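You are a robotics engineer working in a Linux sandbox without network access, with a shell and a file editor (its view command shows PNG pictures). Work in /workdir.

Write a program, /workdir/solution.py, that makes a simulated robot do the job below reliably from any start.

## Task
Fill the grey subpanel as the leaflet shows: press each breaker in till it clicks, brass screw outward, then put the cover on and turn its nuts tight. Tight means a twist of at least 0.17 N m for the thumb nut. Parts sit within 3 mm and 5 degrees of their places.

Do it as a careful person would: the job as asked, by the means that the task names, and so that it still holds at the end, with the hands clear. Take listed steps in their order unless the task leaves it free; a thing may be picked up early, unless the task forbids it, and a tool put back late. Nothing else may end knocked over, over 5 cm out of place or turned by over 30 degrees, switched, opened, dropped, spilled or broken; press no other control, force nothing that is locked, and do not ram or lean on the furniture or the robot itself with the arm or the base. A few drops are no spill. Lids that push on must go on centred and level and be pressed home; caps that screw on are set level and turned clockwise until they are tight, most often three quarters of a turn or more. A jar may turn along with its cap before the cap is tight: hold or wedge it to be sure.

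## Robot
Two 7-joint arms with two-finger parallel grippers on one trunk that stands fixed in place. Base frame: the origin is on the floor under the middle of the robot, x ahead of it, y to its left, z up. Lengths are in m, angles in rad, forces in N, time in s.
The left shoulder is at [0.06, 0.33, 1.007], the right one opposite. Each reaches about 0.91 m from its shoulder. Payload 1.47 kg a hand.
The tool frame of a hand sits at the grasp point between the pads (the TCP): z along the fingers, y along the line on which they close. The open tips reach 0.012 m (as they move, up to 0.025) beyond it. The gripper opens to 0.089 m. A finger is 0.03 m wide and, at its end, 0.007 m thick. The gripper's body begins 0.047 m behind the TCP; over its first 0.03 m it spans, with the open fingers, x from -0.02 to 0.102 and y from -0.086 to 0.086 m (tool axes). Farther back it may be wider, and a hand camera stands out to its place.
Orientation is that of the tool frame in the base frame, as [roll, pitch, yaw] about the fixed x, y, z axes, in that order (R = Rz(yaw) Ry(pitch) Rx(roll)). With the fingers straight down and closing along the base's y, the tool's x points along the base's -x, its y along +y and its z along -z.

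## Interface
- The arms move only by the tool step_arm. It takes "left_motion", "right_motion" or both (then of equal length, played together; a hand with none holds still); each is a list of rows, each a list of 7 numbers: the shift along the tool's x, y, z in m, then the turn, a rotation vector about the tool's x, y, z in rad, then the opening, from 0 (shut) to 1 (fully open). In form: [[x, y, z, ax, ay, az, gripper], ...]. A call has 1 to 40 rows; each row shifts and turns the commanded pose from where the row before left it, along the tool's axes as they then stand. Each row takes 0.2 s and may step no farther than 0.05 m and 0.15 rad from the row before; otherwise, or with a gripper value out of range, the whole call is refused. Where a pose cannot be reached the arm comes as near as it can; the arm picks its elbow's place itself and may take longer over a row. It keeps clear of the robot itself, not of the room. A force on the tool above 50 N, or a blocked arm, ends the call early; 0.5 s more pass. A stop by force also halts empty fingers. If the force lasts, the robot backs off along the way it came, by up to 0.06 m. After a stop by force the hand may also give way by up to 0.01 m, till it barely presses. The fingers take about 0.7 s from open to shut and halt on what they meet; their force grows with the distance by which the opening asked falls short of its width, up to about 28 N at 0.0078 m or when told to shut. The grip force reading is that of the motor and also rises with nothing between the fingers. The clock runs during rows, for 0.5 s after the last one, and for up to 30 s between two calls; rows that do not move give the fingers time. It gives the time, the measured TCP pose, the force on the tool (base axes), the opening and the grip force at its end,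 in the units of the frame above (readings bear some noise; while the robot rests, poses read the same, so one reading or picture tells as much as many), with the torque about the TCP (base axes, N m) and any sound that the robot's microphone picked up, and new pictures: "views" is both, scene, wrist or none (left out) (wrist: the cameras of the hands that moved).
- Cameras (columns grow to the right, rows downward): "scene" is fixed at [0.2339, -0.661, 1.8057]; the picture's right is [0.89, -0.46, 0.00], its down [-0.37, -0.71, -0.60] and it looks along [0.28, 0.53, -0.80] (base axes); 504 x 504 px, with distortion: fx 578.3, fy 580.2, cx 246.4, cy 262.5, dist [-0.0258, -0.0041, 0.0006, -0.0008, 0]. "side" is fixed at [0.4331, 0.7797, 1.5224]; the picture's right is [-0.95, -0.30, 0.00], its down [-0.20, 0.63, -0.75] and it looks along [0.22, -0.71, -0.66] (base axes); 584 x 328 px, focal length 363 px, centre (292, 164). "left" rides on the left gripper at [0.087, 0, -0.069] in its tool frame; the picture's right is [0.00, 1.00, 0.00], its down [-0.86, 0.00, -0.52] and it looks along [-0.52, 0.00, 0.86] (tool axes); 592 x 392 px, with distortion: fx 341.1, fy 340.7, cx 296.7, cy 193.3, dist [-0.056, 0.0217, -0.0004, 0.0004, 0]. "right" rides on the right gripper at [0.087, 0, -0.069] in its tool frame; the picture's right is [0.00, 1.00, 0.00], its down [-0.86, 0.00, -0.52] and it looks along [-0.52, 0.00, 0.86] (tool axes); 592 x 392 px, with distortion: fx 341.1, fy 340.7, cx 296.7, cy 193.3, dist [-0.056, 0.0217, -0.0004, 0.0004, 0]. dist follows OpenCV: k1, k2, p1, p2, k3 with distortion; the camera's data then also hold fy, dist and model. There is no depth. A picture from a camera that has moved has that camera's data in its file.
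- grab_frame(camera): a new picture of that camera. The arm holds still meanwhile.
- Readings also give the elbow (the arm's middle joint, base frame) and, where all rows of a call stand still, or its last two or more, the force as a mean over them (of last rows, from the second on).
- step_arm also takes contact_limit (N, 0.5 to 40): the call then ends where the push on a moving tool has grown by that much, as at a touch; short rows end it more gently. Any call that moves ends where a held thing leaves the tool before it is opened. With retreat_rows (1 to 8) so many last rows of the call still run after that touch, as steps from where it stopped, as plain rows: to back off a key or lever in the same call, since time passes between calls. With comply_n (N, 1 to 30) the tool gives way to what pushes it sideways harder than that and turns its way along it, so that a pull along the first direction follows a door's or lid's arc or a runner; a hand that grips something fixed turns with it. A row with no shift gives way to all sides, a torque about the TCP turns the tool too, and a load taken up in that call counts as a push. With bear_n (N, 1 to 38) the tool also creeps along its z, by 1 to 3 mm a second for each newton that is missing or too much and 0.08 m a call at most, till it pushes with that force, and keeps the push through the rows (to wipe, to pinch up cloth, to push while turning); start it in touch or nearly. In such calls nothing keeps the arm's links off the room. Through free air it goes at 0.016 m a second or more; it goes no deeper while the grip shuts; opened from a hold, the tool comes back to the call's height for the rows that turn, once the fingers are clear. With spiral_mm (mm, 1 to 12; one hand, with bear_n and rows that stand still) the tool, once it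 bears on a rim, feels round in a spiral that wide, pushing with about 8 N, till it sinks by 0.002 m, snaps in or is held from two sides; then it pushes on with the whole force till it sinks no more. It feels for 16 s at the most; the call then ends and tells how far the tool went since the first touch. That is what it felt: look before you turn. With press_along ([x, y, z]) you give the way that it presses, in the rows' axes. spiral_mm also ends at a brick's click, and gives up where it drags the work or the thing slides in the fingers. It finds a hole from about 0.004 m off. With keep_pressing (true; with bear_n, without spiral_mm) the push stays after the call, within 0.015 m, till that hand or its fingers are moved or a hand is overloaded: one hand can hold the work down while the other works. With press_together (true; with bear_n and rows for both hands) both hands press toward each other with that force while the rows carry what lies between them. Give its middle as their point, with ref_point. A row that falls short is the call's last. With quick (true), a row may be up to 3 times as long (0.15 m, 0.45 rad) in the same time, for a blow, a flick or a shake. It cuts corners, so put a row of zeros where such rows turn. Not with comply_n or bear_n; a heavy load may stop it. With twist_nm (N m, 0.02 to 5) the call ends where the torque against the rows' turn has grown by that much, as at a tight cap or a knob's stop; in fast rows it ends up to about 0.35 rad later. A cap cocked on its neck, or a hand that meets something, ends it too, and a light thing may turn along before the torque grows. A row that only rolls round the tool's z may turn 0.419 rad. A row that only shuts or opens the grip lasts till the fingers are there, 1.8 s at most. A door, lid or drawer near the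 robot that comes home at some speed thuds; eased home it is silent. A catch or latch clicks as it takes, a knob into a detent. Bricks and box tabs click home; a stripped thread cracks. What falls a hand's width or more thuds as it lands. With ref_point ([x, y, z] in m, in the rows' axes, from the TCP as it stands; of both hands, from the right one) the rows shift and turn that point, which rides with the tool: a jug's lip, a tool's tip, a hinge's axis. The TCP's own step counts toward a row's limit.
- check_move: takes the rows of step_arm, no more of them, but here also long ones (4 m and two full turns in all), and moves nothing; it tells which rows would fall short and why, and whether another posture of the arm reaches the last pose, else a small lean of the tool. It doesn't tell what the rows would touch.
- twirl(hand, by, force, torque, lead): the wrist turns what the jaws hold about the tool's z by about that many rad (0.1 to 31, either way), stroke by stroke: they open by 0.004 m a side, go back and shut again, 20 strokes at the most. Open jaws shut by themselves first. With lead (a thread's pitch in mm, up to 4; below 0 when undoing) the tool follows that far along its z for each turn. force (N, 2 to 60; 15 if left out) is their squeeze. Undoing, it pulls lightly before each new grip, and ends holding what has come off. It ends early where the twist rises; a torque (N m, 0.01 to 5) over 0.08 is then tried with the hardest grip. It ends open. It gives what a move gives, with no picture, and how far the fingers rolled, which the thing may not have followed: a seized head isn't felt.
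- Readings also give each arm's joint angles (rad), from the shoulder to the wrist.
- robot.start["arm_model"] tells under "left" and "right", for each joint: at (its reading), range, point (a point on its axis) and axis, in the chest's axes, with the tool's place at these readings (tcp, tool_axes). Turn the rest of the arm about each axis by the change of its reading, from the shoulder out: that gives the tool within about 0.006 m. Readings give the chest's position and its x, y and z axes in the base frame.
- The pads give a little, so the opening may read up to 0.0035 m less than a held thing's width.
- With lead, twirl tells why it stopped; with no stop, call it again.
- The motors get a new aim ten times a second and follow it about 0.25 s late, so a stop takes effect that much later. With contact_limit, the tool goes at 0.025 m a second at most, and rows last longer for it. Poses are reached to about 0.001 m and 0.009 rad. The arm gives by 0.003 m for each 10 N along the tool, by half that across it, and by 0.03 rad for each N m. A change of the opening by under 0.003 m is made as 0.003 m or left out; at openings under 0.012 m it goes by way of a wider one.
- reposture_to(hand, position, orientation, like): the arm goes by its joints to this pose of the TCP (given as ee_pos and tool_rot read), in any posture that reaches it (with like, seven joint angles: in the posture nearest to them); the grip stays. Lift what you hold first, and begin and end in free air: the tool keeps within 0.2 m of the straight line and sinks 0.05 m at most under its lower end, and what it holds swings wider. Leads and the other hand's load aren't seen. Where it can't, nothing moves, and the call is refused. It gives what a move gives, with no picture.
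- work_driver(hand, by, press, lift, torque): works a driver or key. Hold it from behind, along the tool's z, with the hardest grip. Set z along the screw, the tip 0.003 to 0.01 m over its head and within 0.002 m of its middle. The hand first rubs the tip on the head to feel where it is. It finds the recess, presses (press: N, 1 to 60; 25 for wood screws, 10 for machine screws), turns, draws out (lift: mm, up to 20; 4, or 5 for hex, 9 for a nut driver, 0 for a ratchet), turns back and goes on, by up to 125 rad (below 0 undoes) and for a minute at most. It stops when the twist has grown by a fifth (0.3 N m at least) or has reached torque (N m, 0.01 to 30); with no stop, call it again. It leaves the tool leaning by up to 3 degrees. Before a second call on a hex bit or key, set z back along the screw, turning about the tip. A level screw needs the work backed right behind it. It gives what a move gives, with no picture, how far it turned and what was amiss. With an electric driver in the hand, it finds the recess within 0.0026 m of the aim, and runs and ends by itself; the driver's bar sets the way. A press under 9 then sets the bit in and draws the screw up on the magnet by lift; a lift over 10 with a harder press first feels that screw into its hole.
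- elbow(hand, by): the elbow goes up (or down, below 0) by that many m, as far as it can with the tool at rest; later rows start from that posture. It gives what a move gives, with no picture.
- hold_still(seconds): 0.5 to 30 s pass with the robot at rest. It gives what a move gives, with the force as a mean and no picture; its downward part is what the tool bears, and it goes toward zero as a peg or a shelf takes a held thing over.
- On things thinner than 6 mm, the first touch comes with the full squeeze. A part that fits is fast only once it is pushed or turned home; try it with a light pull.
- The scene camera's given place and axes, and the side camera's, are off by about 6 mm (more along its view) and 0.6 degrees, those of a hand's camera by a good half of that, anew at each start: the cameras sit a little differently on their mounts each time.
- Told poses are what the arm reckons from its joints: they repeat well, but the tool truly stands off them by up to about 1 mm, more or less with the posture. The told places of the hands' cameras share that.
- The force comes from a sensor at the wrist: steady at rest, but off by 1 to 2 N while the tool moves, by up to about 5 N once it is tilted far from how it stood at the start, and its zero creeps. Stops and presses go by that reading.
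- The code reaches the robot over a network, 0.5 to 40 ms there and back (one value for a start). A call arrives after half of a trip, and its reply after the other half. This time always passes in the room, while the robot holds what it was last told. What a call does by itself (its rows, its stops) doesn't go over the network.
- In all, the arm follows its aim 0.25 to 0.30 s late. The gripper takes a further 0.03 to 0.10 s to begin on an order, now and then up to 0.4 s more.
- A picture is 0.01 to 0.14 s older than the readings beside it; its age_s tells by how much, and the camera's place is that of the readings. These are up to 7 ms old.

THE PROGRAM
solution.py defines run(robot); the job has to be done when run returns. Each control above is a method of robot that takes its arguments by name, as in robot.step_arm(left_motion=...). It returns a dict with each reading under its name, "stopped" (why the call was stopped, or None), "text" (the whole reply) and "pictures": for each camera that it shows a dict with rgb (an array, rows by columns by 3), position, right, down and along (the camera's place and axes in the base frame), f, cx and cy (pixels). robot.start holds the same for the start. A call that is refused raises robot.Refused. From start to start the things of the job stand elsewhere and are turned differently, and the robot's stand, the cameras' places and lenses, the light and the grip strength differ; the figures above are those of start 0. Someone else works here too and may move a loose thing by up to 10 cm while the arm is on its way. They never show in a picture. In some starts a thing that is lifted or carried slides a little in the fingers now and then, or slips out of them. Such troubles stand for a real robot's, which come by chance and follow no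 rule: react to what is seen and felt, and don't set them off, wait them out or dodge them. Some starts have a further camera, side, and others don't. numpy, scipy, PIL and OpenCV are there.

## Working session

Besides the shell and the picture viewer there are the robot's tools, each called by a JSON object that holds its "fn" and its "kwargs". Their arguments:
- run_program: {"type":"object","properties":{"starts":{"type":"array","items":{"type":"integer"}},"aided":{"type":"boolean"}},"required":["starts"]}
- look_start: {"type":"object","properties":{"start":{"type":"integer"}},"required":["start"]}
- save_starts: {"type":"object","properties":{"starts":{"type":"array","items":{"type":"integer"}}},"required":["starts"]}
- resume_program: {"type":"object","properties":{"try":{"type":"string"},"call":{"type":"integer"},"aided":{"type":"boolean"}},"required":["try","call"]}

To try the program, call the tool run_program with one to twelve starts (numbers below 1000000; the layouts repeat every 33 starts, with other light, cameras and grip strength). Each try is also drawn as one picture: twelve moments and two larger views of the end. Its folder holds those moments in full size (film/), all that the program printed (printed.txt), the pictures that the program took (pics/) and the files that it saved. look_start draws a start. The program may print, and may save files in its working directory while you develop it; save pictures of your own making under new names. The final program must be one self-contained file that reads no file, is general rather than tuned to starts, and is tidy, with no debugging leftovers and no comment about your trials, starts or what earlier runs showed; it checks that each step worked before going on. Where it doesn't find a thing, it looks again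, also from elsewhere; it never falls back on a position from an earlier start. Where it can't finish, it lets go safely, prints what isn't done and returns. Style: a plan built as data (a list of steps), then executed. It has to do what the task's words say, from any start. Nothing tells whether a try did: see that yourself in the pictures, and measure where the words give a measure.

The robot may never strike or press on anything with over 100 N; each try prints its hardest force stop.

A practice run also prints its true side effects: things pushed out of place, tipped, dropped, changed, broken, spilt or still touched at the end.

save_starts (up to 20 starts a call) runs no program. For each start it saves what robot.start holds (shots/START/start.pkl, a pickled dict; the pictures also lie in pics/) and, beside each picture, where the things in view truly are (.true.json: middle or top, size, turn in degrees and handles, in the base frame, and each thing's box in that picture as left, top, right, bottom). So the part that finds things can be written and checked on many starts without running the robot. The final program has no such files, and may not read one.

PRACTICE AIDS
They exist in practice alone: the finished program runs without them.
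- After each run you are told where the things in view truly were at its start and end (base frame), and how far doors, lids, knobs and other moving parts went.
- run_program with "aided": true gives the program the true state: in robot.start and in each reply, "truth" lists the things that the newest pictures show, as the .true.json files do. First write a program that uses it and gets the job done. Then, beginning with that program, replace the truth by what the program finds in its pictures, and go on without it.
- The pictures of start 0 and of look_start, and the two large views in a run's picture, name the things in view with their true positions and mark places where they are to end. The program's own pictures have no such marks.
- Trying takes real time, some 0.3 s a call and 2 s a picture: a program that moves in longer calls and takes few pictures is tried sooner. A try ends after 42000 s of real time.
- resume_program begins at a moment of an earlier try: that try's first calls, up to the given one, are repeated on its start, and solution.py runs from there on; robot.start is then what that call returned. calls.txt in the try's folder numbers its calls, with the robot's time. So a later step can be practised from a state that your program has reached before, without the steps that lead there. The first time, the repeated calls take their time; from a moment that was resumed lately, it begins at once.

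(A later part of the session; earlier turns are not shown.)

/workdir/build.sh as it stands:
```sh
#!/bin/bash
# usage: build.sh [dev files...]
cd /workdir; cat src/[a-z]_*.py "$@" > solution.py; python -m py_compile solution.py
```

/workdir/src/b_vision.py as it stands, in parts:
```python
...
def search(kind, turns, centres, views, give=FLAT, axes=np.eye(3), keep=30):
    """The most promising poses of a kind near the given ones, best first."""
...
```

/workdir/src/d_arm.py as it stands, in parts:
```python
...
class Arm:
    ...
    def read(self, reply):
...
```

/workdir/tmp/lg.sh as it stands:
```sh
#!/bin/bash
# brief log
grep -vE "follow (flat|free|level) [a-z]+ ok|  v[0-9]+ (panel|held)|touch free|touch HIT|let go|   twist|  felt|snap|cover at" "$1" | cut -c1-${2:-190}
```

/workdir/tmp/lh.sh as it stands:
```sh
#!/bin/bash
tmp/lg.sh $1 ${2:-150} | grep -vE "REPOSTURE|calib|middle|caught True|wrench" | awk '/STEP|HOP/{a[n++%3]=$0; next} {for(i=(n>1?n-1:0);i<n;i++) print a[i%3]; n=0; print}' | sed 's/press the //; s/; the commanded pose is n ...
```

```bash
cd /workdir && for r in 21 302 303 304 305; do echo "== $r"; tmp/lh.sh runs/028_start$r/log.txt 170 | grep -vE "parts|check" | head -90; done
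```

```text
== 21
  584 c351  HOP red [ 595.5 -183.5  775.5] tilt 0 right final c2.1 w25/34 lean 25>25 wind -18>-34 slack 269>105
  618 c377   forget red [675.4  18.5 790.2] truth[ 0.6 -0.5  0.8] tilt 11
red breaker into slot 3 of the near row: the red does not sit on its seat
  618 c377  RECOVER 1 v74
  633 c383   v77 found red [676.2  17.9 790.1] tilt 11 trust 0.89/0.7 truth[-0.2  0.1  0.9] tilt 11 real 1272
  633 c383   forget red [676.2  17.9 790.1] truth[-0.2  0.1  0.9] tilt 11
  683 c391   v80 found red [676.1  17.9 790.5] tilt 11 trust 0.86/0.7 truth[-0.1  0.1  0.5] tilt 11 real 1344
  683 c391  recovered; missing {}
 1108 c667  HOP cover [770.2 301.9 766.7] tilt 0 left final c3.6 w12/32 lean 25>25 wind -97>-70 slack 10>25
 1121 c674  INJECT cover row 9 of 13 [730.4  67.9 853.9]
put the cover on: the cover slipped from the fingers
 1124 c675  RECOVER 1 v126
 1126 c676   forget cover [725.7  38.9 855.1] truth[  3.3 114.1 -47.1] tilt 21
 1145 c684   v129 found cover [729.7 152.9 808.1] tilt 21 trust 0.87/0.7 truth[-0.7  0.1 -0.1] tilt 21 real 1939
 1145 c684  recovered; missing {}
 1145 c685  HOP cover [729.7 152.9 808.1] tilt 21 left final c3.3 w12/32 lean 46>25 wind -88>-70 slack 73>25
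 1179 c692  INJECT cover row 7 of 10 [719.4  29.3 869. ]
put the cover on: the cover slipped from the fingers
 1182 c693  RECOVER 2 v130
 1184 c694   forget cover [717.3   4.7 861. ] truth[  5.7  45.3 -28. ] tilt 1
 1195 c700   v133 found cover [722.8  49.5 832.2] tilt 1 trust 0.89/0.7 truth[0.2 0.5 0.8] tilt 1 real 2010
 1195 c700  recovered; missing {}
 1267 c734  HOP nut [556.2  -3.9 746.9] tilt 0 right final c0.6 w22/36 lean 25>25 wind 6>-17 slack 231>232
 1283 c741  INJECT nut row 6 of 8 [ 625.5 -161.   847.6]
 1285 c742    ! thud 
turn nut 1 tight: the nut slipped from the fingers
 1285 c742  RECOVER 1 v139
 1286 c743   forget nut [ 619.5 -139.2  848.7] truth[ -8.5 -73.8 -97.7] tilt 90
 1304 c751   v142 found nut [ 611.3 -212.6  750.6] tilt 90 trust 0.88/0.6 truth[-0.3 -0.4  0.4] tilt 90 real 2141
 1304 c751   forget nut [ 611.3 -212.6  750.6] truth[-0.3 -0.4  0.4] tilt 90
 1335 c759   v145 found nut [ 611.3 -212.4  750.3] tilt 90 trust 0.88/0.6 truth[-0.3 -0.6  0.7] tilt 90 real 2170
 1335 c759  recovered; missing {}
 1582 c896  HOP nut [545.7  63.9 747. ] tilt 0 left final c0.6 w22/36 lean 25>25 wind 7>15 slack 271>219
 1601 c908  INJECT nut row 4 of 7 [632.4 152.6 847.6]
 1603 c909    ! thud 
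turn nut 2 tight: the nut slipped from the fingers
 1603 c909  RECOVER 1 v154
 1604 c910   forget nut [626.4 126.3 847.9] truth[  15.6   61.7 -100.9] tilt 180
 1623 c918   v157 found nut [641.9 188.1 747.5] tilt 180 trust 0.83/0.6 truth[ 0.1 -0.1 -0.5] tilt 180 real 2522
 1623 c918   forget nut [641.9 188.1 747.5] truth[ 0.1 -0.1 -0.5] tilt 180
 1656 c926   v160 found nut [641.8 188.2 746.7] tilt 180 trust 0.87/0.6 truth[ 0.2 -0.2  0.3] tilt 180 real 2551
 1656 c926  recovered; missing {}
 1947 c1069  HOP nut [ 666.  -207.9  747.8] tilt 0 right final c0.6 w22/36 lean 25>25 wind 40>-22 slack 190>48
 1966 c1076  INJECT nut row 9 of 10 [ 810.2 -140.3  847.6]
turn nut 3 tight: the nut slipped from the fingers
 1968 c1077  RECOVER 1 v172
 1970 c1078   forget nut [ 810.  -141.5  847.9] truth[-15.   -7.5 -34.9] tilt 0
 1983 c1084   v175 found nut [ 795.5 -148.8  812.7] tilt 0 trust 1.00/0.6 truth[-0.5 -0.2  0.3] tilt 0 real 2954
 1983 c1084   forget nut [ 795.5 -148.8  812.7] truth[-0.5 -0.2  0.3] tilt 0
 2011 c1090   v178 found nut [ 795.6 -149.   812.6] tilt 0 trust 0.98/0.6 truth[-0.6 -0.   0.4] tilt 0 real 2987
 2011 c1090  recovered; missing {}
 2324 c1276  HOP nut [614.4 290.4 750.5] tilt 90 left stage [648. 280.] tilt 0 c20.6 w22/36 lean 55>35 wind 88>-61 slack 212>70
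turn nut 4 tight: things do not lie as they did
 2340 c1279  RECOVER 1 v190
 2363 c1288  recovered; missing {}
 2409 c1308  HOP nut [633.5 231.5 747.7] tilt 0 left final c0.6 w22/36 lean 25>25 wind -9>-15 slack 243>39
 2426 c1316   forget nut [633.2 231.3 747.7] truth[-0.2 -0.3  3.3] tilt 90
turn nut 4 tight: the fingers did not close on the nut
 2426 c1316  RECOVER 2 v198
 2451 c1326   v201 found nut [635.2 231.2 750. ] tilt 90 trust 0.93/0.6 truth[-0.2 -0.2  1. ] tilt 90 real 3565
 2451 c1326   forget nut [635.2 231.2 750. ] truth[-0.2 -0.2  1. ] tilt 90
 2479 c1334   v204 found nut [635.2 230.8 750. ] tilt 90 trust 0.92/0.6 truth[-0.2  0.2  1. ] tilt 90 real 3595
 2479 c1334  recovered; missing {}
 2562 c1371  HOP nut [626.3 253.4 747.6] tilt 0 left final c0.7 w22/36 lean 25>25 wind 67>-4 slack 204>42
 2577 c1378  INJECT nut row 3 of 13 [644.6 238.4 847.6]
 2579 c1379    ! thud 
turn nut 4 tight: the nut slipped from the fingers
 2579 c1379  RECOVER 3 v212
 2580 c1380   forget nut [663.  223.  847.5] truth[ -36.    27.  -100.5] tilt 0
 2597 c1388   v215 found nut [626.6 250.5 747.1] tilt 0 trust 0.94/0.6 truth[ 0.4 -0.5 -0.1] tilt 0 real 3745
 2650 c1418   forget nut [626.6 250.5 747.1] truth[ 0.4 -0.5 -0.1] tilt 0
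 2675 c1427   v232 found nut [626.5 250.4 746.8] tilt 0 trust 0.93/0.6 truth[ 0.5 -0.4  0.2] tilt 0 real 3823
 2675 c1427  recovered; missing {}
 2686 c1430  HOP nut [626.5 250.4 746.8] tilt 0 left final c0.6 w22/36 lean 25>25 wind -45>-9 slack 231>41
 2946 c1600 END [] 0 drift [0.3 0.6 1.6] real 4196 cpu 613 rss 577
== 302
  151 c54  HOP main [573.9 268.9 776.2] tilt 0 left final c1.3 w50/59 lean 25>25 wind 7>28 slack 308>143
main breaker into slot 1 of the near row: things do not lie as they did
  154 c56  RECOVER 1 v25
  172 c64  recovered; missing {}
  508 c295  HOP red [ 595.7 -255.8  776. ] tilt 0 right stage [ 690. -296.] tilt 0 c5.7 w25/34 lean 25>25 wind -10>-104 slack 286>75
  532 c305   v64 SLID red [ 0.9 -0.3 -2.9  1.1 -0.3  0.1] e0.90 c0.83 s0.29 tilt 1.1 truth[-0.2  1.4 -1.2] tilt 1
 1023 c665  HOP cover [771.  301.2 766.7] tilt 0 left final c4.0 w12/32 lean 25>25 wind -96>-70 slack 9>24
 1037 c672  INJECT cover row 12 of 13 [715.9 -20.9 854. ]
put the cover on: the cover slipped from the fingers
 1040 c673  RECOVER 1 v123
 1041 c674   forget cover [716.  -20.4 854.5] truth[  3.   18.4 -21.5] tilt 1
 1061 c682   v126 found cover [719.4  -1.9 832.3] tilt 1 trust 0.82/0.7 truth[-0.4 -0.1  0.7] tilt 1 real 1825
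 1061 c682  recovered; missing {}
 1085 c684  HOP cover [719.4  -1.9 832.3] tilt 1 right final c0.8 w12/32 lean 29>30 wind 73>75 slack 33>43
 1097 c692  INJECT cover row 0 of 1 [715.9 -20.9 854. ]
put the cover on: the cover slipped from the fingers
 1098 c693  RECOVER 2 v127
 1099 c694   forget cover [715.5 -20.3 853.5] truth[  3.5  20.3 -20.5] tilt 1
 1110 c700   v130 found cover [719.8  -1.5 832.9] tilt 1 trust 0.86/0.7 truth[-0.8  1.5  0.1] tilt 1 real 1898
 1110 c700  recovered; missing {}
 1171 c734  HOP nut [534.9 -40.2 747.1] tilt 0 right final c0.6 w22/36 lean 25>25 wind 9>14 slack 268>233
 1192 c742  INJECT nut row 5 of 7 [ 626.9 -167.   847.9]
 1194 c743    ! thud 
turn nut 1 tight: the nut slipped from the fingers
 1194 c743  RECOVER 1 v136
 1196 c744   forget nut [ 620.4 -141.4  847.8] truth[ -77.4  148.4 -100.8] tilt 0
 1216 c752   v139 found nut [ 569.6 -196.9  747.3] tilt 180 trust 0.90/0.6 truth[-26.6 203.9  -0.3] tilt 0 real 2019
 1216 c752   forget nut [ 569.6 -196.9  747.3] truth[-26.6 203.9  -0.3] tilt 0
 1245 c760   v142 found nut [ 569.7 -196.8  747.2] tilt 180 trust 0.80/0.6 truth[-26.7 203.8  -0.2] tilt 0 real 2050
 1245 c760  recovered; missing {}
 1481 c883  HOP nut [548.9  60.3 747.1] tilt 0 left final c0.6 w22/36 lean 25>25 wind 0>15 slack 267>218
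 1496 c891  INJECT nut row 3 of 7 [640.  177.7 847.9]
 1498 c892    ! thud 
turn nut 2 tight: the nut slipped from the fingers
 1498 c892  RECOVER 1 v151
 1499 c893   forget nut [633.9 151.4 848.5] truth[   2.1   74.6 -101.5] tilt 0
 1518 c901   v154 found nut [636.1 225.7 747.2] tilt 0 trust 0.89/0.6 truth[-0.1  0.3 -0.2] tilt 0 real 2391
 1518 c901   forget nut [636.1 225.7 747.2] truth[-0.1  0.3 -0.2] tilt 0
 1551 c909   v157 found nut [636.5 225.6 746.7] tilt 0 trust 0.95/0.6 truth[-0.5  0.4  0.3] tilt 0 real 2424
 1551 c909  recovered; missing {}
 1787 c1040  HOP nut [560.8 -88.3 747.2] tilt 0 right final c0.6 w22/36 lean 25>25 wind -10>-5 slack 268>53
 1803 c1050  INJECT nut row 7 of 10 [ 762.8 -169.9  847.9]
 1806 c1051    ! thud 
turn nut 3 tight: the nut slipped from the fingers
 1806 c1051  RECOVER 1 v166
 1808 c1052   forget nut [ 786.  -155.   846.8] truth[-166.    15.   -33.8] tilt 0
 1821 c1058   v169 found nut [ 744.7 -180.5  747.2] tilt 0 trust 0.97/0.6 truth[-124.7   40.5   65.8] tilt 0 real 2763
 1821 c1058   forget nut [ 744.7 -180.5  747.2] truth[-124.7   40.5   65.8] tilt 0
 1847 c1064   v172 found nut [ 744.5 -180.5  747.4] tilt 0 trust 0.93/0.6 truth[-124.5   40.5   65.6] tilt 0 real 2794
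 1847 c1064  recovered; missing {}
 2200 c1252  HOP nut [570.7 -62.4 747.9] tilt 0 left final c0.8 w22/36 lean 25>25 wind 15>14 slack 179>40
 2216 c1260  INJECT nut row 7 of 10 [763.8 129.4 847.9]
 2218 c1261    ! thud 
turn nut 4 tight: the nut slipped from the fingers
 2218 c1261  RECOVER 1 v187
 2220 c1262   forget nut [785.4 113.9 848.2] truth[-165.4  -13.9  -35.2] tilt 0
 2232 c1268   v190 found nut [712.4 159.6 747.5] tilt 180 trust 0.89/0.6 truth[-92.4 -59.6  65.5] tilt 0 real 3297
 2232 c1268   forget nut [712.4 159.6 747.5] truth[-92.4 -59.6  65.5] tilt 0
 2266 c1276   v193 found nut [712.7 159.8 747.2] tilt 180 trust 0.81/0.6 truth[-92.7 -59.8  65.8] tilt 0 real 3334
 2266 c1276  recovered; missing {}
 2388 c1326  HOP nut [695.4 298.5 748. ] tilt 0 left final c0.6 w22/36 lean 25>25 wind 3>8 slack 189>41
 2632 c1482 END [] 0 drift [0.3 0.6 1.2] real 3826 cpu 523 rss 580
== 303
 1007 c676  HOP cover [769.8 301.2 766.1] tilt 0 left final c3.3 w12/32 lean 25>25 wind -97>-70 slack 11>25
 1022 c685  INJECT cover row 11 of 13 [719.5   8.4 853.7]
put the cover on: the cover slipped from the fingers
 1026 c686  RECOVER 1 v117
 1028 c687   forget cover [714.1 -21.  855. ] truth[ 10.9  67.  -22. ] tilt 1
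 1048 c695   v120 found cover [725.4  46.  833.4] tilt 1 trust 0.87/0.7 truth[-0.4 -0.  -0.4] tilt 1 real 1815
 1048 c695  recovered; missing {}
 1048 c696  HOP cover [725.4  46.  833.4] tilt 1 left final c0.9 w12/32 lean 31>30 wind -77>-71 slack 36>32
 1079 c701  INJECT cover row 2 of 3 [714.4 -21.  853.7]
put the cover on: the cover slipped from the fingers
 1080 c702  RECOVER 2 v121
 1081 c703   forget cover [714.8 -21.6 854. ] truth[  2.2  21.6 -21. ] tilt 1
 1094 c709   v124 found cover [716.3   0.4 832.6] tilt 1 trust 0.87/0.7 truth[ 0.7 -0.4  0.4] tilt 1 real 1893
 1094 c709  recovered; missing {}
 1151 c734  HOP nut [ 547.6 -116.   746.4] tilt 0 right final c0.6 w22/36 lean 25>25 wind -7>14 slack 292>234
 1172 c742  INJECT nut row 3 of 7 [ 639.1 -219.   847.5]
 1174 c743    ! thud 
turn nut 1 tight: the nut slipped from the fingers
 1174 c743  RECOVER 1 v130
 1175 c744   forget nut [ 632.6 -193.1  847.4] truth[ -98.6  239.1 -100.4] tilt 0
 1196 c752   v133 found nut [ 687.8 -298.2  747.2] tilt 180 trust 0.87/0.6 truth[-153.8  344.2   -0.2] tilt 0 real 2012
 1196 c752   forget nut [ 687.8 -298.2  747.2] truth[-153.8  344.2   -0.2] tilt 0
 1226 c760   v136 found nut [ 687.7 -298.6  747.1] tilt 180 trust 0.80/0.6 truth[-153.7  344.6   -0.1] tilt 0 real 2042
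 1226 c760  recovered; missing {}
 1482 c895  HOP nut [531.5 121.5 746.8] tilt 0 left final c0.6 w22/36 lean 25>25 wind -2>-15 slack 309>220
 1496 c903  INJECT nut row 5 of 7 [625.6 125.4 847.5]
 1498 c904    ! thud 
turn nut 2 tight: the nut slipped from the fingers
 1498 c904  RECOVER 1 v145
 1500 c905   forget nut [619.9  99.5 848. ] truth[  10.1   44.5 -101. ] tilt 0
 1519 c913   v148 found nut [630.2 144.6 747. ] tilt 0 trust 0.88/0.6 truth[-0.2 -0.6 -0. ] tilt 0 real 2420
 1519 c913   forget nut [630.2 144.6 747. ] truth[-0.2 -0.6 -0. ] tilt 0
 1553 c921   v151 found nut [630.2 144.5 747. ] tilt 0 trust 0.94/0.6 truth[-0.2 -0.5  0. ] tilt 0 real 2455
 1553 c921  recovered; missing {}
 1782 c1041  HOP nut [556.5 -74.4 746.5] tilt 0 right final c0.6 w22/36 lean 25>25 wind -13>-17 slack 265>51
 1797 c1049  INJECT nut row 6 of 10 [ 739.2 -184.9  847.5]
 1800 c1050    ! thud 
turn nut 3 tight: the nut slipped from the fingers
 1800 c1050  RECOVER 1 v160
 1801 c1051   forget nut [ 762.9 -171.1  847.3] truth[-142.9   31.1  -34.3] tilt 0
 1814 c1057   v163 found nut [ 724.6 -191.3  747.3] tilt 180 trust 0.76/0.6 truth[-104.6   51.3   65.7] tilt 0 real 2781
 1814 c1057   forget nut [ 724.6 -191.3  747.3] truth[-104.6   51.3   65.7] tilt 0
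 1850 c1065   v166 found nut [ 724.5 -191.6  747.1] tilt 180 trust 0.81/0.6 truth[-104.5   51.6   65.9] tilt 0 real 2816
 1850 c1065  recovered; missing {}
 1862 c1068  HOP nut [ 724.5 -191.6  747.1] tilt 180 right stage [ 633.3 -361.3] tilt 90 c56.4 w22/36 lean 55>35 wind 58>54 slack 162>69
 1910 c1082   forget nut [ 639.7 -350.6  750.3] truth[-19.7 210.6  62.7] tilt 0
turn nut 3 tight: the nut did not stay where it was put
 1910 c1082  RECOVER 2 v170
 1929 c1090   v173 found nut [ 638.3 -353.2  746.6] tilt 0 trust 0.95/0.6 truth[-18.3 213.2  66.4] tilt 0 real 2917
 1929 c1090   forget nut [ 638.3 -353.2  746.6] truth[-18.3 213.2  66.4] tilt 0
 1955 c1098   v176 found nut [ 638.3 -353.3  746.9] tilt 0 trust 0.95/0.6 truth[-18.3 213.3  66.1] tilt 0 real 2943
 1955 c1098  recovered; missing {}
 2295 c1282  HOP nut [574.9 -55.5 747.5] tilt 0 left final c0.7 w22/36 lean 25>25 wind 17>-9 slack 179>42
 2312 c1291  INJECT nut row 6 of 10 [738.5 144.3 847.5]
 2314 c1292    ! thud 
turn nut 4 tight: the nut slipped from the fingers
 2314 c1292  RECOVER 1 v191
 2316 c1293   forget nut [763.5 128.4 846.2] truth[-143.5  -28.4  -33.2] tilt 0
 2328 c1299   v194 found nut [725.7 151.7 747.1] tilt 0 trust 0.92/0.6 truth[-105.7  -51.7   65.9] tilt 0 real 3434
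 2328 c1299   forget nut [725.7 151.7 747.1] truth[-105.7  -51.7   65.9] tilt 0
 2366 c1307   v197 found nut [725.8 151.3 746.9] tilt 0 trust 0.96/0.6 truth[-105.8  -51.3   66.1] tilt 0 real 3481
 2366 c1307  recovered; missing {}
 2380 c1310  HOP nut [725.8 151.3 746.9] tilt 0 left final c4.4 w22/36 lean 20>20 wind -84>2 slack 54>36
 2639 c1478 END [] 0 drift [0.3 0.6 1. ] real 3866 cpu 523 rss 576
== 304
  298 c153  HOP double [580.7 210.5 776.1] tilt 0 left stage [600. 178.] tilt 0 c8.0 w50/59 lean 25>25 wind 1>-80 slack 292>192
  314 c160    !  stopped in row 4 (left hand): the held thing left the tool
double breaker into slot 7 of the far row: the double slipped from the fingers
  314 c160  RECOVER 1 v40
  314 c161    !  stopped in row 1 (left hand): the held thing left the tool
  314 c161   forget double [580.6 210.1 805.2] truth[ -5.6   9.9 -29.2] tilt 0
  335 c170   v43 found double [575.  218.7 775.5] tilt 0 trust 0.86/0.6 truth[0.  1.3 0.5] tilt 0 real 894
  335 c170   forget double [575.  218.7 775.5] truth[0.  1.3 0.5] tilt 0
  384 c178   v46 found double [574.9 218.9 775.2] tilt 0 trust 0.84/0.6 truth[0.1 1.1 0.8] tilt 0 real 958
  384 c178  recovered; missing {}
  721 c384  HOP red [ 756.7 -431.6  776.3] tilt 0 right final c1.9 w25/34 lean 25>25 wind 23>-34 slack 113>101
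  734 c391    !  stopped in row 4 (right hand): the held thing left the tool
red breaker into slot 3 of the near row: the red slipped from the fingers
  734 c391  RECOVER 1 v80
  740 c394   v81 SLID red [  1.4   1.9 -26.5   0.3   0.2   0.5] e0.84 c0.93 s0.22 tilt 0.3 truth[-0.7 -0.2 -0.8] tilt 1
  769 c408  recovered; missing {}
 1070 c624  HOP white [ 755.4 -365.8  776.2] tilt 0 right stage [ 702. -356.] tilt 0 c5.6 w25/34 lean 25>25 wind 9>91 slack 130>89
 1091 c633   v120 SLID white [ 0.2  0.4 -6.  -2.1  0.4 -0. ] e0.81 c0.95 s0.29 tilt 2.1 truth[-0.1 -0.8 -0.5] tilt 2
 1221 c730  HOP cover [769.7 300.7 766.3] tilt 0 left final c3.7 w12/32 lean 25>25 wind -97>-70 slack 10>24
 1235 c737  INJECT cover row 6 of 13 [745.3 154.8 854. ]
put the cover on: the cover slipped from the fingers
 1237 c738  RECOVER 1 v134
 1238 c739   forget cover [740.2 125.5 854.7] truth[ 19.8  67.5 -55.7] tilt 17
 1250 c745   v137 found cover [760.  191.7 798.5] tilt 17 trust 0.85/0.7 truth[0.  1.3 0.5] tilt 17 real 2078
 1250 c745  recovered; missing {}
 1250 c746  HOP cover [760.  191.7 798.5] tilt 17 left final c2.6 w12/32 lean 42>25 wind -91>-70 slack 28>24
 1278 c751  INJECT cover row 5 of 11 [743.4 112.1 878.6]
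put the cover on: the cover slipped from the fingers
 1280 c752  RECOVER 2 v138
 1281 c753   forget cover [737.5  86.1 873.8] truth[ 11.5  94.9 -71.8] tilt 17
 1293 c759   v141 found cover [748.6 179.1 801. ] tilt 18 trust 0.86/0.7 truth[0.4 1.9 1. ] tilt 17 real 2141
 1293 c759  recovered; missing {}
 1293 c760  HOP cover [748.6 179.1 801. ] tilt 18 left final c3.1 w12/32 lean 42>25 wind -88>-70 slack 44>24
 1326 c767   v143 SLID cover [ 0.1  6.4 -5.8 -0.1  0.   0. ] e0.72 c0.93 s0.25 tilt 0.8 truth[ 0.4 -3.4  0.6] tilt 1
 1431 c864   forget cover [713.9 -23.6 816.2] truth[ 1.1  1.6 -0.2] tilt 0
put the cover on: the cover does not sit on its seat
 1431 c864  RECOVER 3 v154
 1444 c870   v157 found cover [714.  -22.8 815.8] tilt 0 trust 0.93/0.7 truth[1.  0.8 0.2] tilt 0 real 2345
 1507 c901  recovered; missing {}
 1519 c904  HOP nut [ 571.2 -118.7  748. ] tilt 0 right final c0.6 w22/36 lean 25>25 wind -13>14 slack 270>234
 1541 c912  INJECT nut row 3 of 7 [ 639.2 -218.5  847.8]
 1542 c913    ! thud 
turn nut 1 tight: the nut slipped from the fingers
 1542 c913  RECOVER 1 v173
 1544 c914   forget nut [ 632.8 -191.3  847.6] truth[ -96.8  187.3 -100.6] tilt 0
 1561 c922   v176 found nut [ 656.6 -271.   747.6] tilt 180 trust 0.79/0.6 truth[-120.6  267.    -0.6] tilt 0 real 2479
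 1561 c922   forget nut [ 656.6 -271.   747.6] truth[-120.6  267.    -0.6] tilt 0
 1594 c930   v179 found nut [ 656.8 -271.   747.5] tilt 180 trust 0.72/0.6 truth[-120.8  267.    -0.5] tilt 0 real 2508
 1594 c930  recovered; missing {}
 1604 c933  HOP nut [554.5 -63.1 748.3] tilt 0 right final c0.6 w22/36 lean 25>25 wind 1>14 slack 263>233
 1630 c945    ! thud stopped in row 7 (right hand): the held thing left the tool
turn nut 1 tight: the nut slipped from the fingers
 1630 c945  RECOVER 2 v181
 1630 c946   forget nut [ 623.5 -153.3  847.7] truth[ -87.5  149.3 -100.7] tilt 0
 1652 c954   v184 found nut [ 528.6 -183.3  747.7] tilt 180 trust 0.82/0.6 truth[  7.4 179.3  -0.7] tilt 0 real 2576
 1652 c954   forget nut [ 528.6 -183.3  747.7] truth[  7.4 179.3  -0.7] tilt 0
 1682 c962   v187 found nut [ 529.1 -183.   747.5] tilt 180 trust 0.78/0.6 truth[  6.9 179.   -0.5] tilt 0 real 2604
 1682 c962  recovered; missing {}
 1930 c1092  HOP nut [561.7  64.5 747.8] tilt 0 left final c0.6 w22/36 lean 25>25 wind -4>15 slack 257>219
 1945 c1100  INJECT nut row 5 of 7 [626.8 126.  847.8]
 1948 c1101    ! thud 
turn nut 2 tight: the nut slipped from the fingers
 1948 c1101  RECOVER 1 v196
 1950 c1102   forget nut [620.7  99.9 847.1] truth[144.3 103.1 -96.1] tilt 90
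 2022 c1139   v213 found nut [764.1 202.1 750.6] tilt 90 trust 0.83/0.6 truth[0.9 0.9 0.4] tilt 90 real 3027
 2022 c1139   forget nut [764.1 202.1 750.6] truth[0.9 0.9 0.4] tilt 90
 2070 c1146   v216 found nut [764.3 201.5 750.6] tilt 90 trust 0.84/0.6 truth[0.7 1.5 0.4] tilt 90 real 3067
 2070 c1146  recovered; missing {}
 2140 c1168  HOP nut [ 684.2 -322.3  750.6] tilt 90 right stage [ 672. -326.] tilt 0 c20.7 w22/36 lean 35>55 wind 88>54 slack 114>241
turn nut 2 tight: things do not lie as they did
 2166 c1171  RECOVER 2 v221
 2190 c1182  recovered; missing {}
 2195 c1185  HOP nut [ 682.5 -313.2  749.8] tilt 90 right stage [ 684.5 -313.9] tilt 55 c37.3 w22/36 lean 0>35 wind 5>-109 slack 100>67
 2243 c1200   forget nut [ 683.8 -324.1  750.3] truth[-63.8 184.1  62.7] tilt 0
turn nut 2 tight: the nut did not stay where it was put
 2243 c1200  RECOVER 3 v228
 2266 c1208   v231 found nut [ 683.2 -324.8  747.6] tilt 180 trust 0.75/0.6 truth[-63.2 184.8  65.4] tilt 0 real 3315
 2326 c1239   forget nut [ 683.2 -324.8  747.6] truth[-63.2 184.8  65.4] tilt 0
 2346 c1246   v248 found nut [ 683.2 -324.8  747.7] tilt 180 trust 0.73/0.6 truth[-63.2 184.8  65.3] tilt 0 real 3396
 2346 c1246  recovered; missing {}
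 2775 c1421  HOP nut [636.1 219.9 747.6] tilt 0 right final c3.0 w22/36 lean 30>30 wind 38>1 slack 27>72
 2791 c1429  INJECT nut row 9 of 17 [723.2  40.1 847.8]
turn nut 3 tight: the nut slipped from the fingers
 2795 c1430  RECOVER 1 v269
 2797 c1431   forget nut [735.8  15.5 849.2] truth[-23.8  19.5 -33.2] tilt 90
 2811 c1437   v272 found nut [712.3  36.  816.1] tilt 90 trust 0.89/0.6 truth[-0.3 -1.  -0.1] tilt 90 real 4036
 2811 c1437   forget nut [712.3  36.  816.1] truth[-0.3 -1.  -0.1] tilt 90
 2843 c1443   v275 found nut [712.3  35.9 816.1] tilt 90 trust 0.81/0.6 truth[-0.3 -0.9 -0.1] tilt 90 real 4071
 2843 c1443  recovered; missing {}
 2877 c1447  DRAG nut [712.3  35.9 816.1] tilt 90 left by [ 0. 50.  0.] lean 25 wind 11 slack 101 truth[-0.3 -0.9 -0.1] tilt 90
== 305
 1007 c640  HOP cover [770.8 300.6 766.7] tilt 0 left final c4.2 w12/32 lean 25>25 wind -97>-70 slack 9>22
 1024 c650  INJECT cover row 3 of 13 [759.9 242.4 854.4]
 1026 c651    ! thud 
put the cover on: the cover slipped from the fingers
 1026 c651  RECOVER 1 v115
 1028 c652   forget cover [755.  212.9 854. ] truth[ 10.   69.1 -87. ] tilt 0
 1048 c660   v118 found cover [764.9 281.6 766.8] tilt 0 trust 0.93/0.6 truth[0.1 0.4 0.2] tilt 0 real 1795
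 1048 c660  recovered; missing {}
 1048 c661  HOP cover [764.9 281.6 766.8] tilt 0 left final c2.1 w12/32 lean 30>30 wind -96>-71 slack 15>30
 1078 c668  INJECT cover row 7 of 13 [738.  116.1 854.6]
put the cover on: the cover slipped from the fingers
 1081 c669  RECOVER 2 v119
 1082 c670   forget cover [733.7  88.6 854.8] truth[  5.3  67.4 -46.8] tilt 21
 1094 c676   v122 found cover [738.6 155.7 807.4] tilt 21 trust 0.84/0.7 truth[0.4 0.3 0.6] tilt 21 real 1862
 1094 c676  recovered; missing {}
 1171 c706  HOP nut [ 549.2 -158.3  747.7] tilt 0 right final c0.6 w22/36 lean 25>25 wind 0>1 slack 306>236
 1186 c714  INJECT nut row 6 of 7 [ 619.5 -140.1  848.1]
turn nut 1 tight: the nut slipped from the fingers
 1189 c715  RECOVER 1 v128
 1190 c716   forget nut [ 618.5 -140.6  848.4] truth[ -52.5  144.6 -101.4] tilt 0
 1208 c724   v131 found nut [ 626.9 -170.9  750.3] tilt 55 trust 0.65/0.6 truth[-60.9 174.9  -3.3] tilt 0 real 1995
 1208 c724   forget nut [ 626.9 -170.9  750.3] truth[-60.9 174.9  -3.3] tilt 0
 1238 c732   v134 found nut [ 628.8 -171.3  747.5] tilt 0 trust 0.96/0.6 truth[-62.8 175.3  -0.5] tilt 0 real 2027
 1238 c732  recovered; missing {}
 1472 c846  HOP nut [553.8 116.5 747.7] tilt 0 left final c0.6 w22/36 lean 25>25 wind 9>3 slack 286>220
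 1486 c854  INJECT nut row 4 of 7 [632.9 151.6 848.1]
 1488 c855    ! thud 
turn nut 2 tight: the nut slipped from the fingers
 1488 c855  RECOVER 1 v143
 1489 c856   forget nut [626.8 124.5 848.2] truth[   7.2   39.5 -101.2] tilt 0
 1509 c864   v146 found nut [633.5 163.8 747.4] tilt 0 trust 0.94/0.6 truth[ 0.5  0.2 -0.4] tilt 0 real 2362
 1509 c864   forget nut [633.5 163.8 747.4] truth[ 0.5  0.2 -0.4] tilt 0
 1541 c872   v149 found nut [633.8 164.  747.1] tilt 0 trust 0.97/0.6 truth[ 0.2 -0.  -0.1] tilt 0 real 2394
 1541 c872  recovered; missing {}
 1774 c993  HOP nut [633.8 164.  747.1] tilt 0 right final c2.6 w22/36 lean 20>20 wind 52>7 slack 24>34
 1791 c1002  INJECT nut row 9 of 15 [737.1 -13.5 848.1]
turn nut 3 tight: the nut slipped from the fingers
 1794 c1003  RECOVER 1 v158
 1795 c1004   forget nut [752.2 -38.4 848.2] truth[-21.2  54.4 -24.2] tilt 72
 1808 c1010   v161 found nut [730.9  15.2 823.6] tilt 76 trust 0.94/0.7 truth[0.1 0.8 0.4] tilt 72 real 2727
 1808 c1010   forget nut [730.9  15.2 823.6] truth[0.1 0.8 0.4] tilt 72
 1836 c1016   v164 found nut [732.3  14.5 820.4] tilt 76 trust 0.84/0.7 truth[-1.3  1.5  3.6] tilt 72 real 2755
 1836 c1016  recovered; missing {}
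 1864 c1020  HOP nut [732.3  14.5 820.4] tilt 76 left stage [665.1 303.9] tilt 55 c40.0 w22/36 lean 29>50 wind 34>103 slack 81>102
 1880 c1029    ! thud stopped in row 15 (left hand): the held thing left the tool
turn nut 3 tight: the nut slipped from the fingers
 1880 c1029  RECOVER 2 v166
 1880 c1030   forget nut [669.8 294.5 851.8] truth[  -2.8  -56.5 -100.8] tilt 90
 1900 c1038   v169 found nut [666.8 237.5 750.9] tilt 90 trust 0.83/0.6 truth[0.2 0.5 0.1] tilt 90 real 2844
 1900 c1038   forget nut [666.8 237.5 750.9] truth[0.2 0.5 0.1] tilt 90
 1929 c1046   v172 found nut [667.  237.8 751. ] tilt 90 trust 0.75/0.6 truth[ 0.   0.2 -0. ] tilt 90 real 2873
 1929 c1046  recovered; missing {}
 2255 c1230  HOP nut [696.2 306.4 748.2] tilt 0 left final c0.6 w22/36 lean 25>25 wind -7>-3 slack 188>41
 2273 c1238  INJECT nut row 8 of 11 [781.8 150.1 848.1]
 2276 c1239    ! thud 
turn nut 4 tight: the nut slipped from the fingers
 2276 c1239  RECOVER 1 v184
 2278 c1240   forget nut [795.9 124.8 847.9] truth[-65.9  18.2 -96.9] tilt 90
 2291 c1246   v187 found nut [729.4 142.9 751. ] tilt 90 trust 0.85/0.6 truth[0.6 0.1 0. ] tilt 90 real 3355
 2291 c1246   forget nut [729.4 142.9 751. ] truth[0.6 0.1 0. ] tilt 90
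 2321 c1254   v190 found nut [729.3 142.9 750.9] tilt 90 trust 0.84/0.6 truth[0.7 0.1 0.1] tilt 90 real 3388
 2321 c1254  recovered; missing {}
 2335 c1257  DRAG nut [729.3 142.9 750.9] tilt 90 left by [-43.3  25.    0. ] lean 15 wind 95 slack 27 truth[0.7 0.1 0.1] tilt 90
 2356 c1258   forget nut [729.3 142.9 750.9] truth[0.7 0.1 0.1] tilt 90
turn nut 4 tight: the nut had to be drawn clear
 2363 c1261  RECOVER 2 v191
 2379 c1268   v194 found nut [729.9 142.5 751. ] tilt 90 trust 0.84/0.6 truth[ 0.1  0.5 -0. ] tilt 90 real 3492
 2379 c1268   forget nut [729.9 142.5 751. ] truth[ 0.1  0.5 -0. ] tilt 90
 2416 c1276   v197 found nut [729.7 142.3 750.6] tilt 90 trust 0.86/0.6 truth[0.3 0.7 0.4] tilt 90 real 3531
 2416 c1276  recovered; missing {}
 2430 c1279  DRAG nut [729.7 142.3 750.6] tilt 90 left by [-43.3  25.    0. ] lean 15 wind 65 slack 55 truth[0.3 0.7 0.4] tilt 90
 2450 c1280   forget nut [729.7 142.3 750.6] truth[0.3 0.7 0.4] tilt 90
turn nut 4 tight: the nut had to be drawn clear
 2457 c1283  RECOVER 3 v198
 2474 c1290   v201 found nut [729.7 142.5 750.7] tilt 90 trust 0.86/0.6 truth[0.3 0.5 0.3] tilt 90 real 3611
 2552 c1325   forget nut [729.7 142.5 750.7] truth[0.3 0.5 0.3] tilt 90
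 2572 c1332   v218 found nut [730.1 142.5 750.8] tilt 90 trust 0.80/0.6 truth[-0.1  0.5  0.2] tilt 90 real 3713
 2572 c1332  recovered; missing {}
 2586 c1335  DRAG nut [730.1 142.5 750.8] tilt 90 left by [-43.3  25.    0. ] lean 15 wind 95 slack 26 truth[-0.1  0.5  0.2] tilt 90
 2605 c1336   forget nut [730.1 142.5 750.8] truth[-0.1  0.5  0.2] tilt 90
turn nut 4 tight: the nut had to be drawn clear
 2612 c1339  RECOVER 4 v219
 2635 c1348   v222 found nut [730.4 142.6 750.7] tilt 90 trust 0.84/0.6 truth[0.6 0.4 0.3] tilt 90 real 3797
 2635 c1348   forget nut [730.4 142.6 750.7] truth[0.6 0.4 0.3] tilt 90
 2669 c1356   v225 found nut [730.1 142.2 751.2] tilt 90 trust 0.86/0.6 truth[ 0.9  0.8 -0.2] tilt 90 real 3834
 2669 c1356  recovered; missing {}
 2684 c1359  DRAG nut [730.1 142.2 751.2] tilt 90 left by [43.3 25.   0. ] lean 15 wind 17 slack 81 truth[ 0.9  0.8 -0.2] tilt 90
 2701 c1360   forget nut [730.1 142.2 751.2] truth[ 0.9  0.8 -0.2] tilt 90
turn nut 4 tight: the nut had to be drawn clear
 2708 c1363  RECOVER 5 v226
```

```bash
cd /workdir && for r in 304 305; do echo "== $r"; tmp/lh.sh runs/028_start$r/log.txt 170 | grep -vE "parts|check" | tail -n +90; done; cat > solution.py <<'EOF'
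import numpy as np, cv2
def run(robot):
    s = robot.start
    print(s['text'][:900])
    for k in range(8):
        for cam in ('scene', 'right'):
            o = robot.grab_frame(camera=cam)
            cv2.imwrite('g%d_%s.png' % (k, cam), np.asarray(o['pictures'][cam]['rgb'])[..., ::-1])
            print(k, cam, o.get('clock'), o.get('heard'), [(u['name'][:5], np.round(u['centre'], 3).tolist(), u.get('tilt')) for u in o.get('truth', []) if 'blue' in u['name'] and u['centre'][1] < -0.25 or 'white' in u['name'] and u['centre'][0] < .65])
        robot.step_arm(right_motion=[[0, 0, 0, 0, 0, 0, 0]]) if k > 2 else None
EOF
```

```text
== 304
 2877 c1447  DRAG nut [712.3  35.9 816.1] tilt 90 left by [ 0. 50.  0.] lean 25 wind 11 slack 101 truth[-0.3 -0.9 -0.1] tilt 90
 2882 c1448   forget nut [712.3  35.9 816.1] truth[-0.3 -0.9 -0.1] tilt 90
turn nut 3 tight: the nut had to be drawn clear
 2887 c1451  RECOVER 2 v276
 2901 c1458   v279 found nut [711.7  48.  817.3] tilt 131 trust 0.71/0.7 truth[ 1.3  1.  -1.3] tilt 45 real 4149
 2901 c1458   forget nut [711.7  48.  817.3] truth[ 1.3  1.  -1.3] tilt 45
 2929 c1464   v282 found nut [712.   48.2 815.2] tilt 43 trust 0.92/0.7 truth[1.  0.8 0.8] tilt 45 real 4179
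 2929 c1464  recovered; missing {}
 3266 c1642  HOP nut [625.  273.7 747.6] tilt 0 left final c0.6 w22/36 lean 25>25 wind -5>8 slack 257>41
 3279 c1650  INJECT nut row 4 of 12 [666.8 234.  847.8]
 3281 c1651    ! thud 
turn nut 4 tight: the nut slipped from the fingers
 3281 c1651  RECOVER 1 v297
 3282 c1652   forget nut [686.4 215.3 847.5] truth[ -66.4 -355.3  -34.5] tilt 0
 3306 c1662   v300 found nut [648.2 133.1 747.6] tilt 180 trust 0.80/0.6 truth[ -28.2 -273.1   65.4] tilt 0 real 4632
 3306 c1662   forget nut [648.2 133.1 747.6] truth[ -28.2 -273.1   65.4] tilt 0
 3336 c1670   v303 found nut [648.3 133.5 747.2] tilt 180 trust 0.81/0.6 truth[ -28.3 -273.5   65.8] tilt 0 real 4662
 3336 c1670  recovered; missing {}
 3476 c1728  HOP nut [647.  268.3 747.8] tilt 0 left final c0.6 w22/36 lean 25>25 wind -5>-9 slack 235>41
 3718 c1879 END [] 0 drift [0.3 0.6 1.7] real 5111 cpu 862 rss 580
== 305
 2708 c1363  RECOVER 5 v226
 2723 c1370   v229 found nut [736.1 145.8 751. ] tilt 90 trust 0.87/0.6 truth[ 0.9  0.2 -0. ] tilt 90 real 3905
 2723 c1370   forget nut [736.1 145.8 751. ] truth[ 0.9  0.2 -0. ] tilt 90
 2758 c1378   v232 found nut [736.1 145.7 751. ] tilt 90 trust 0.88/0.6 truth[ 0.9  0.3 -0. ] tilt 90 real 3940
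 2758 c1378  recovered; missing {}
 2770 c1381  DRAG nut [736.1 145.7 751. ] tilt 90 left by [43.3 25.   0. ] lean 15 wind 17 slack 76 truth[ 0.9  0.3 -0. ] tilt 90
 2788 c1382   forget nut [736.1 145.7 751. ] truth[ 0.9  0.3 -0. ] tilt 90
turn nut 4 tight: the nut had to be drawn clear
 2795 c1385  RECOVER 6 v233
 2814 c1394   v236 found nut [743.4 150.8 751.4] tilt 90 trust 0.82/0.6 truth[ 0.6  0.2 -0.4] tilt 90 real 4009
 2883 c1427   forget nut [743.4 150.8 751.4] truth[ 0.6  0.2 -0.4] tilt 90
 2912 c1436   v253 found nut [743.2 150.4 751.1] tilt 90 trust 0.82/0.6 truth[ 0.8  0.6 -0.1] tilt 90 real 4104
 2912 c1436  recovered; missing {}
 2924 c1439  DRAG nut [743.2 150.4 751.1] tilt 90 left by [ 0. 20.  0.] lean 25 wind -35 slack 99 truth[ 0.8  0.6 -0.1] tilt 90
 2942 c1440   forget nut [743.2 150.4 751.1] truth[ 0.8  0.6 -0.1] tilt 90
turn nut 4 tight: the nut had to be drawn clear
 2948 c1443  RECOVER 7 v254
 2962 c1450   v257 found nut [743.2 161.1 750.8] tilt 55 trust 0.87/0.6 truth[ 0.8 -0.1 -0.8] tilt 45 real 4173
 2962 c1450   forget nut [743.2 161.1 750.8] truth[ 0.8 -0.1 -0.8] tilt 45
 2993 c1458   v260 found nut [743.6 160.8 750.4] tilt 48 trust 0.97/0.7 truth[ 0.4  0.2 -0.4] tilt 45 real 4204
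 2993 c1458  recovered; missing {}
 3056 c1487  HOP nut [715.  261.9 748.1] tilt 0 left final c0.6 w22/36 lean 25>25 wind 31>2 slack 157>42
 3307 c1648 END [] 0 drift [0.3 0.6 1.7] real 4584 cpu 742 rss 625
```

{"fn": "resume_program", "kwargs": {"try": "028_start301", "call": 516, "aided": true}}

```text
start 301: the program ran to its end; ended at 895 s after 21 calls; force stops 0; side effects: subpanel lights on the floor; picture: runs/029_start301/film.png
truly, at the start (base frame, m): main breaker middle [0.606, 0.3, 0.776], turned -92.0 degrees; red breaker middle [0.734, -0.304, 0.775], turned -87.0 degrees; red breaker middle [0.711, -0.418, 0.775], turned -106.0 degrees; blue breaker middle [0.812, -0.228, 0.775], turned -70.0 degrees; white breaker middle [0.723, -0.351, 0.775], turned -84.0 degrees; blue breaker middle [0.708, -0.223, 0.775], turned -89.0 degrees; blue breaker middle [0.611, -0.319, 0.775], turned -82.0 degrees; blue breaker middle [0.601, -0.41, 0.775], turned -91.0 degrees; red breaker middle [0.6, -0.207, 0.775], turned -78.0 degrees; double breaker middle [0.58, 0.194, 0.776], turned -99.0 degrees; white breaker middle [0.595, -0.365, 0.775], turned -90.0 degrees; red breaker middle [0.564, -0.259, 0.775], turned -91.0 degrees; double breaker middle [0.568, 0.38, 0.776], turned -103.0 degrees; panel cover middle [0.77, 0.302, 0.767], turned -90.0 degrees; thumb nut middle [0.559, 0.074, 0.747], turned -123.0 degrees; thumb nut middle [0.554, 0.003, 0.747], turned -74.0 degrees
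truly, at the end (base frame, m): main breaker middle [0.675, 0.056, 0.786], turned -90.0 degrees; red breaker middle [0.755, 0.043, 0.786], turned 90.0 degrees; red breaker middle [0.675, 0.018, 0.786], turned -90.0 degrees; blue breaker middle [0.812, -0.228, 0.775], turned -70.0 degrees; white breaker middle [0.723, -0.351, 0.775], turned -84.0 degrees; blue breaker middle [0.755, 0.069, 0.786], turned 90.0 degrees; blue breaker middle [0.643, -0.171, 0.776], turned -87.0 degrees; blue breaker middle [-0.037, -2.01, 0.012], turned -42.0 degrees; red breaker middle [0.755, -0.058, 0.786], turned 90.0 degrees; double breaker middle [0.755, 0.005, 0.786], turned 90.0 degrees; white breaker middle [0.595, -0.365, 0.775], turned -90.0 degrees; red breaker middle [0.675, -0.007, 0.786], turned -90.0 degrees; double breaker middle [0.755, -0.096, 0.786], turned 90.0 degrees; panel cover middle [0.77, 0.302, 0.767], turned -90.0 degrees; thumb nut middle [0.559, 0.074, 0.747], turned -123.0 degrees; thumb nut middle [0.554, 0.003, 0.747], turned -74.0 degrees
clock: 890.3
left_ee_pos: [0.4492, 0.4196, 1.0207]
left_tool_rot: [3.141, 0.0, 0.002]
left_wrist_force: [-0.3, 0.5, 0.0]
left_moment: [-0.08, -0.04, 0.0]
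left_grip_width: 0.0
left_grasp_force: 22.3
left_joint angles: [0.387, -0.312, -0.541, 2.155, -0.168, 1.26, -0.079]
left_elbow: [0.026, 0.3732, 1.3]
right_ee_pos: [0.6034, -0.3823, 0.9108]
right_tool_rot: [-3.142, -0.436, -0.024]
right_wrist_force: [0.4, 0.5, -0.8]
right_moment: [-0.1, -0.04, -0.08]
right_grip_width: 0.0
right_grasp_force: 23.1
right_joint angles: [-0.054, 0.091, -0.042, 2.278, 0.103, 0.34, -0.161]
right_elbow: [0.1381, -0.337, 1.294]
right joints allow a turn about the tool's z of: [3.316, -2.967]
chest position: [0.0001, -0.0003, 1.0071]
chest axes: [[1.0, -0.0001, 0.0], [0.0001, 1.0, 0.0001], [0.0, -0.0001, 1.0]]
stopped in row 5 (right hand): the held thing left the tool; the commanded pose is now the measured one
0 scene None None [('blue ', [0.453, -0.568, 0.502], 18), ('white', [0.595, -0.365, 0.775], 0)]
0 right None None [('blue ', [0.44, -0.591, 0.345], 24), ('white', [0.595, -0.365, 0.775], 0)]
1 scene None None [('blue ', [0.432, -0.607, 0.22], 49), ('white', [0.595, -0.365, 0.775], 0)]
1 right None None [('blue ', [0.426, -0.618, 0.116], 66), ('white', [0.595, -0.365, 0.775], 0)]
2 scene None None [('blue ', [0.405, -0.663, 0.051], 130), ('white', [0.595, -0.365, 0.775], 0)]
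2 right None None [('blue ', [0.373, -0.729, 0.056], 126), ('white', [0.595, -0.365, 0.775], 0)]
3 scene None None [('blue ', [0.35, -0.781, 0.055], 48), ('white', [0.595, -0.365, 0.775], 0)]
3 right None None [('blue ', [0.324, -0.849, 0.065], 41), ('white', [0.595, -0.365, 0.775], 0)]
4 scene None None [('blue ', [0.016, -1.722, 0.104], 54), ('white', [0.595, -0.365, 0.775], 0)]
4 right None None [('blue ', [0.001, -1.743, 0.096], 19), ('white', [0.595, -0.365, 0.775], 0)]
5 scene None None [('blue ', [-0.018, -2.029, 0.034], 137), ('white', [0.595, -0.365, 0.775], 0)]
5 right None None [('blue ', [-0.019, -2.021, 0.036], 124), ('white', [0.595, -0.365, 0.775], 0)]
6 scene None None [('blue ', [-0.037, -2.01, 0.012], 90), ('white', [0.595, -0.365, 0.775], 0)]
6 right None None [('blue ', [-0.037, -2.01, 0.012], 90), ('white', [0.595, -0.365, 0.775], 0)]
7 scene None None [('blue ', [-0.037, -2.01, 0.012], 90), ('white', [0.595, -0.365, 0.775], 0)]
7 right None None [('blue ', [-0.037, -2.01, 0.012], 90), ('white', [0.595, -0.365, 0.775], 0)]
```

```bash
cd /workdir && ./build.sh && head -40 tmp/mc.py; python -c "import mujoco" 2>&1 | tail -1; cat > tmp/st3.py <<'EOF'
import re, glob, numpy as np
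for f in sorted(glob.glob('/workdir/runs/0[12]*/log.txt')):
    L = open(f).read().split('\n'); hop = None
    for i, l in enumerate(L):
        if ' HOP ' in l: hop = l
        if 'left the tool' in l and 'row 1 ' not in l:
            fg = next((m for m in L[i:i + 12] if 'forget' in m or 'SLID' in m), '')
            fd = next((m for m in L[i:i + 25] if ' found ' in m), '')
            g = lambda s: (re.search(r'\[([^\]]*)\]', s) or [0, ''])[1]
            print(f.split('/')[3][:12], hop.split()[3][:4], 'from', np.array(g(hop).split(), float).round()[:2], re.search(r'row \d+', l)[0], 'at', np.array(g(fg).split(), float).round(), 'found', np.array(g(fd).split(), float).round(), (re.search(r'tilt \d+', fd) or [''])[0])
EOF
python tmp/st3.py
```

```text
import sys,pickle,time
sys.path.insert(0,'/workdir'); from solution import *
from phys import fall
np.set_printoptions(precision=0,suppress=True,linewidth=170)
class R:
    start=pickle.load(open('/workdir/shots/0/start.pkl','rb')); Refused=RuntimeError
    def check_move(s,**k): return {}
Arm.get_ready=lambda a:None
def make(seed,where):
    rng=np.random.default_rng(seed); s=200+seed%10
    J=Job(R()); S=J.scene; S.things=[Thing(*t) for t in pickle.load(open(f'/workdir/tmp/things{s}.pkl','rb'))]; S.panel=S.things[0]; S.panel.fitted=True; J.planner.note_worktop(); S.furnish()
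    k=int(rng.integers(16,20) if where=='nut' else 15 if where=='cover' else rng.integers(2,15))
    for st in PLAN[2:k]:
        t=rng.choice(S.loose(st.kind)); t.pose=J.seat(st); t.fitted=True
    st=PLAN[k]; t=rng.choice(S.loose(st.kind)); seat=J.seat(st); way=offset(t.pose,seat); way[2]=0
    if where=='nut': way[3:]=0
    u=rng.uniform(0.6,1.1) if where=='panel' else rng.uniform(-0.1,0.6) if where=='bench' else rng.uniform(-0.1,1.1); moving=0<u<1
    t.pose=nudge(t.pose,way*np.clip(u,0,1),t.pose[:3,3]); t.pose[2,3]=S.level+0.1; t.pose=nudge(t.pose,np.r_[0,0,0,rng.normal(size=3)*0.04],t.centre)
    fall(S,t,way[:3]/norm(way[:3])*0.13*moving+rng.normal(size=3)*0.03,rng.normal(size=3)*(4 if where=='nut' else 0.7))
    return J,st,t
def solve(J,st,t):
    out=[]; S=J.scene
    if t.centre[2]<0.7: return ['FLOOR']
    for i in range(8):
        turns=range(0,360,15) if st.kind=='nut' else [0]
        if J.seated(st,.003,3.5): return out+['seated']
        try:
            h=J.planner.next_hop([t],[J.seat(st)@spin(Z,a) for a in turns],FITS[st.kind].drop)
            if not h:
                a,tool,way=J.planner.drag(t); out.append('drag%s'%(way[:2]*1000)); p=t.pose
                for n in range(10):
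                    q=shift(way*(n+1)/10)@p; P=place(q,t.shape.points)
                    if inside(P,S.others(t),-0.001).mean()>inside(place(p,t.shape.points),S.others(t),-0.001).mean()+0.01: out[-1]+='blocked%d'%n; break
                    t.pose=q
                t.pose=up(t.pose,0.001); fall(S,t,np.zeros(3),np.zeros(3),T=1); out[-1]+='>%.0f'%tilt(t.pose); J.planner.doubt+=0.7; continue
        except Setback: return out+['FAIL']
        out.append('%s%s%s w%.0f c%.0f'%('' if h.thing is t else 'ASIDE ',h.arm.name[0],'F' if h.final else '>%.0f'%tilt(h.goal),h.grasp['width']*1e3,h.cost)); h.thing.pose=h.goal
        if h.final: return out
    return out+['FAIL long']
if __name__=='__main__':Traceback (most recent call last):
  File "/workdir/tmp/st3.py", line 10, in <module>
    print(f.split('/')[3][:12], hop.split()[3][:4], 'from', np.array(g(hop).split(), float).round()[:2], re.search(r'row \d+', l)[0], 'at', np.array(g(fg).split(), float).round(), 'found', np.array(g(fd).split(), float).round(), (re.search(r'tilt \d+', fd) or [''])[0])
                                ^^^^^^^^^
AttributeError: 'NoneType' object has no attribute 'split'
```

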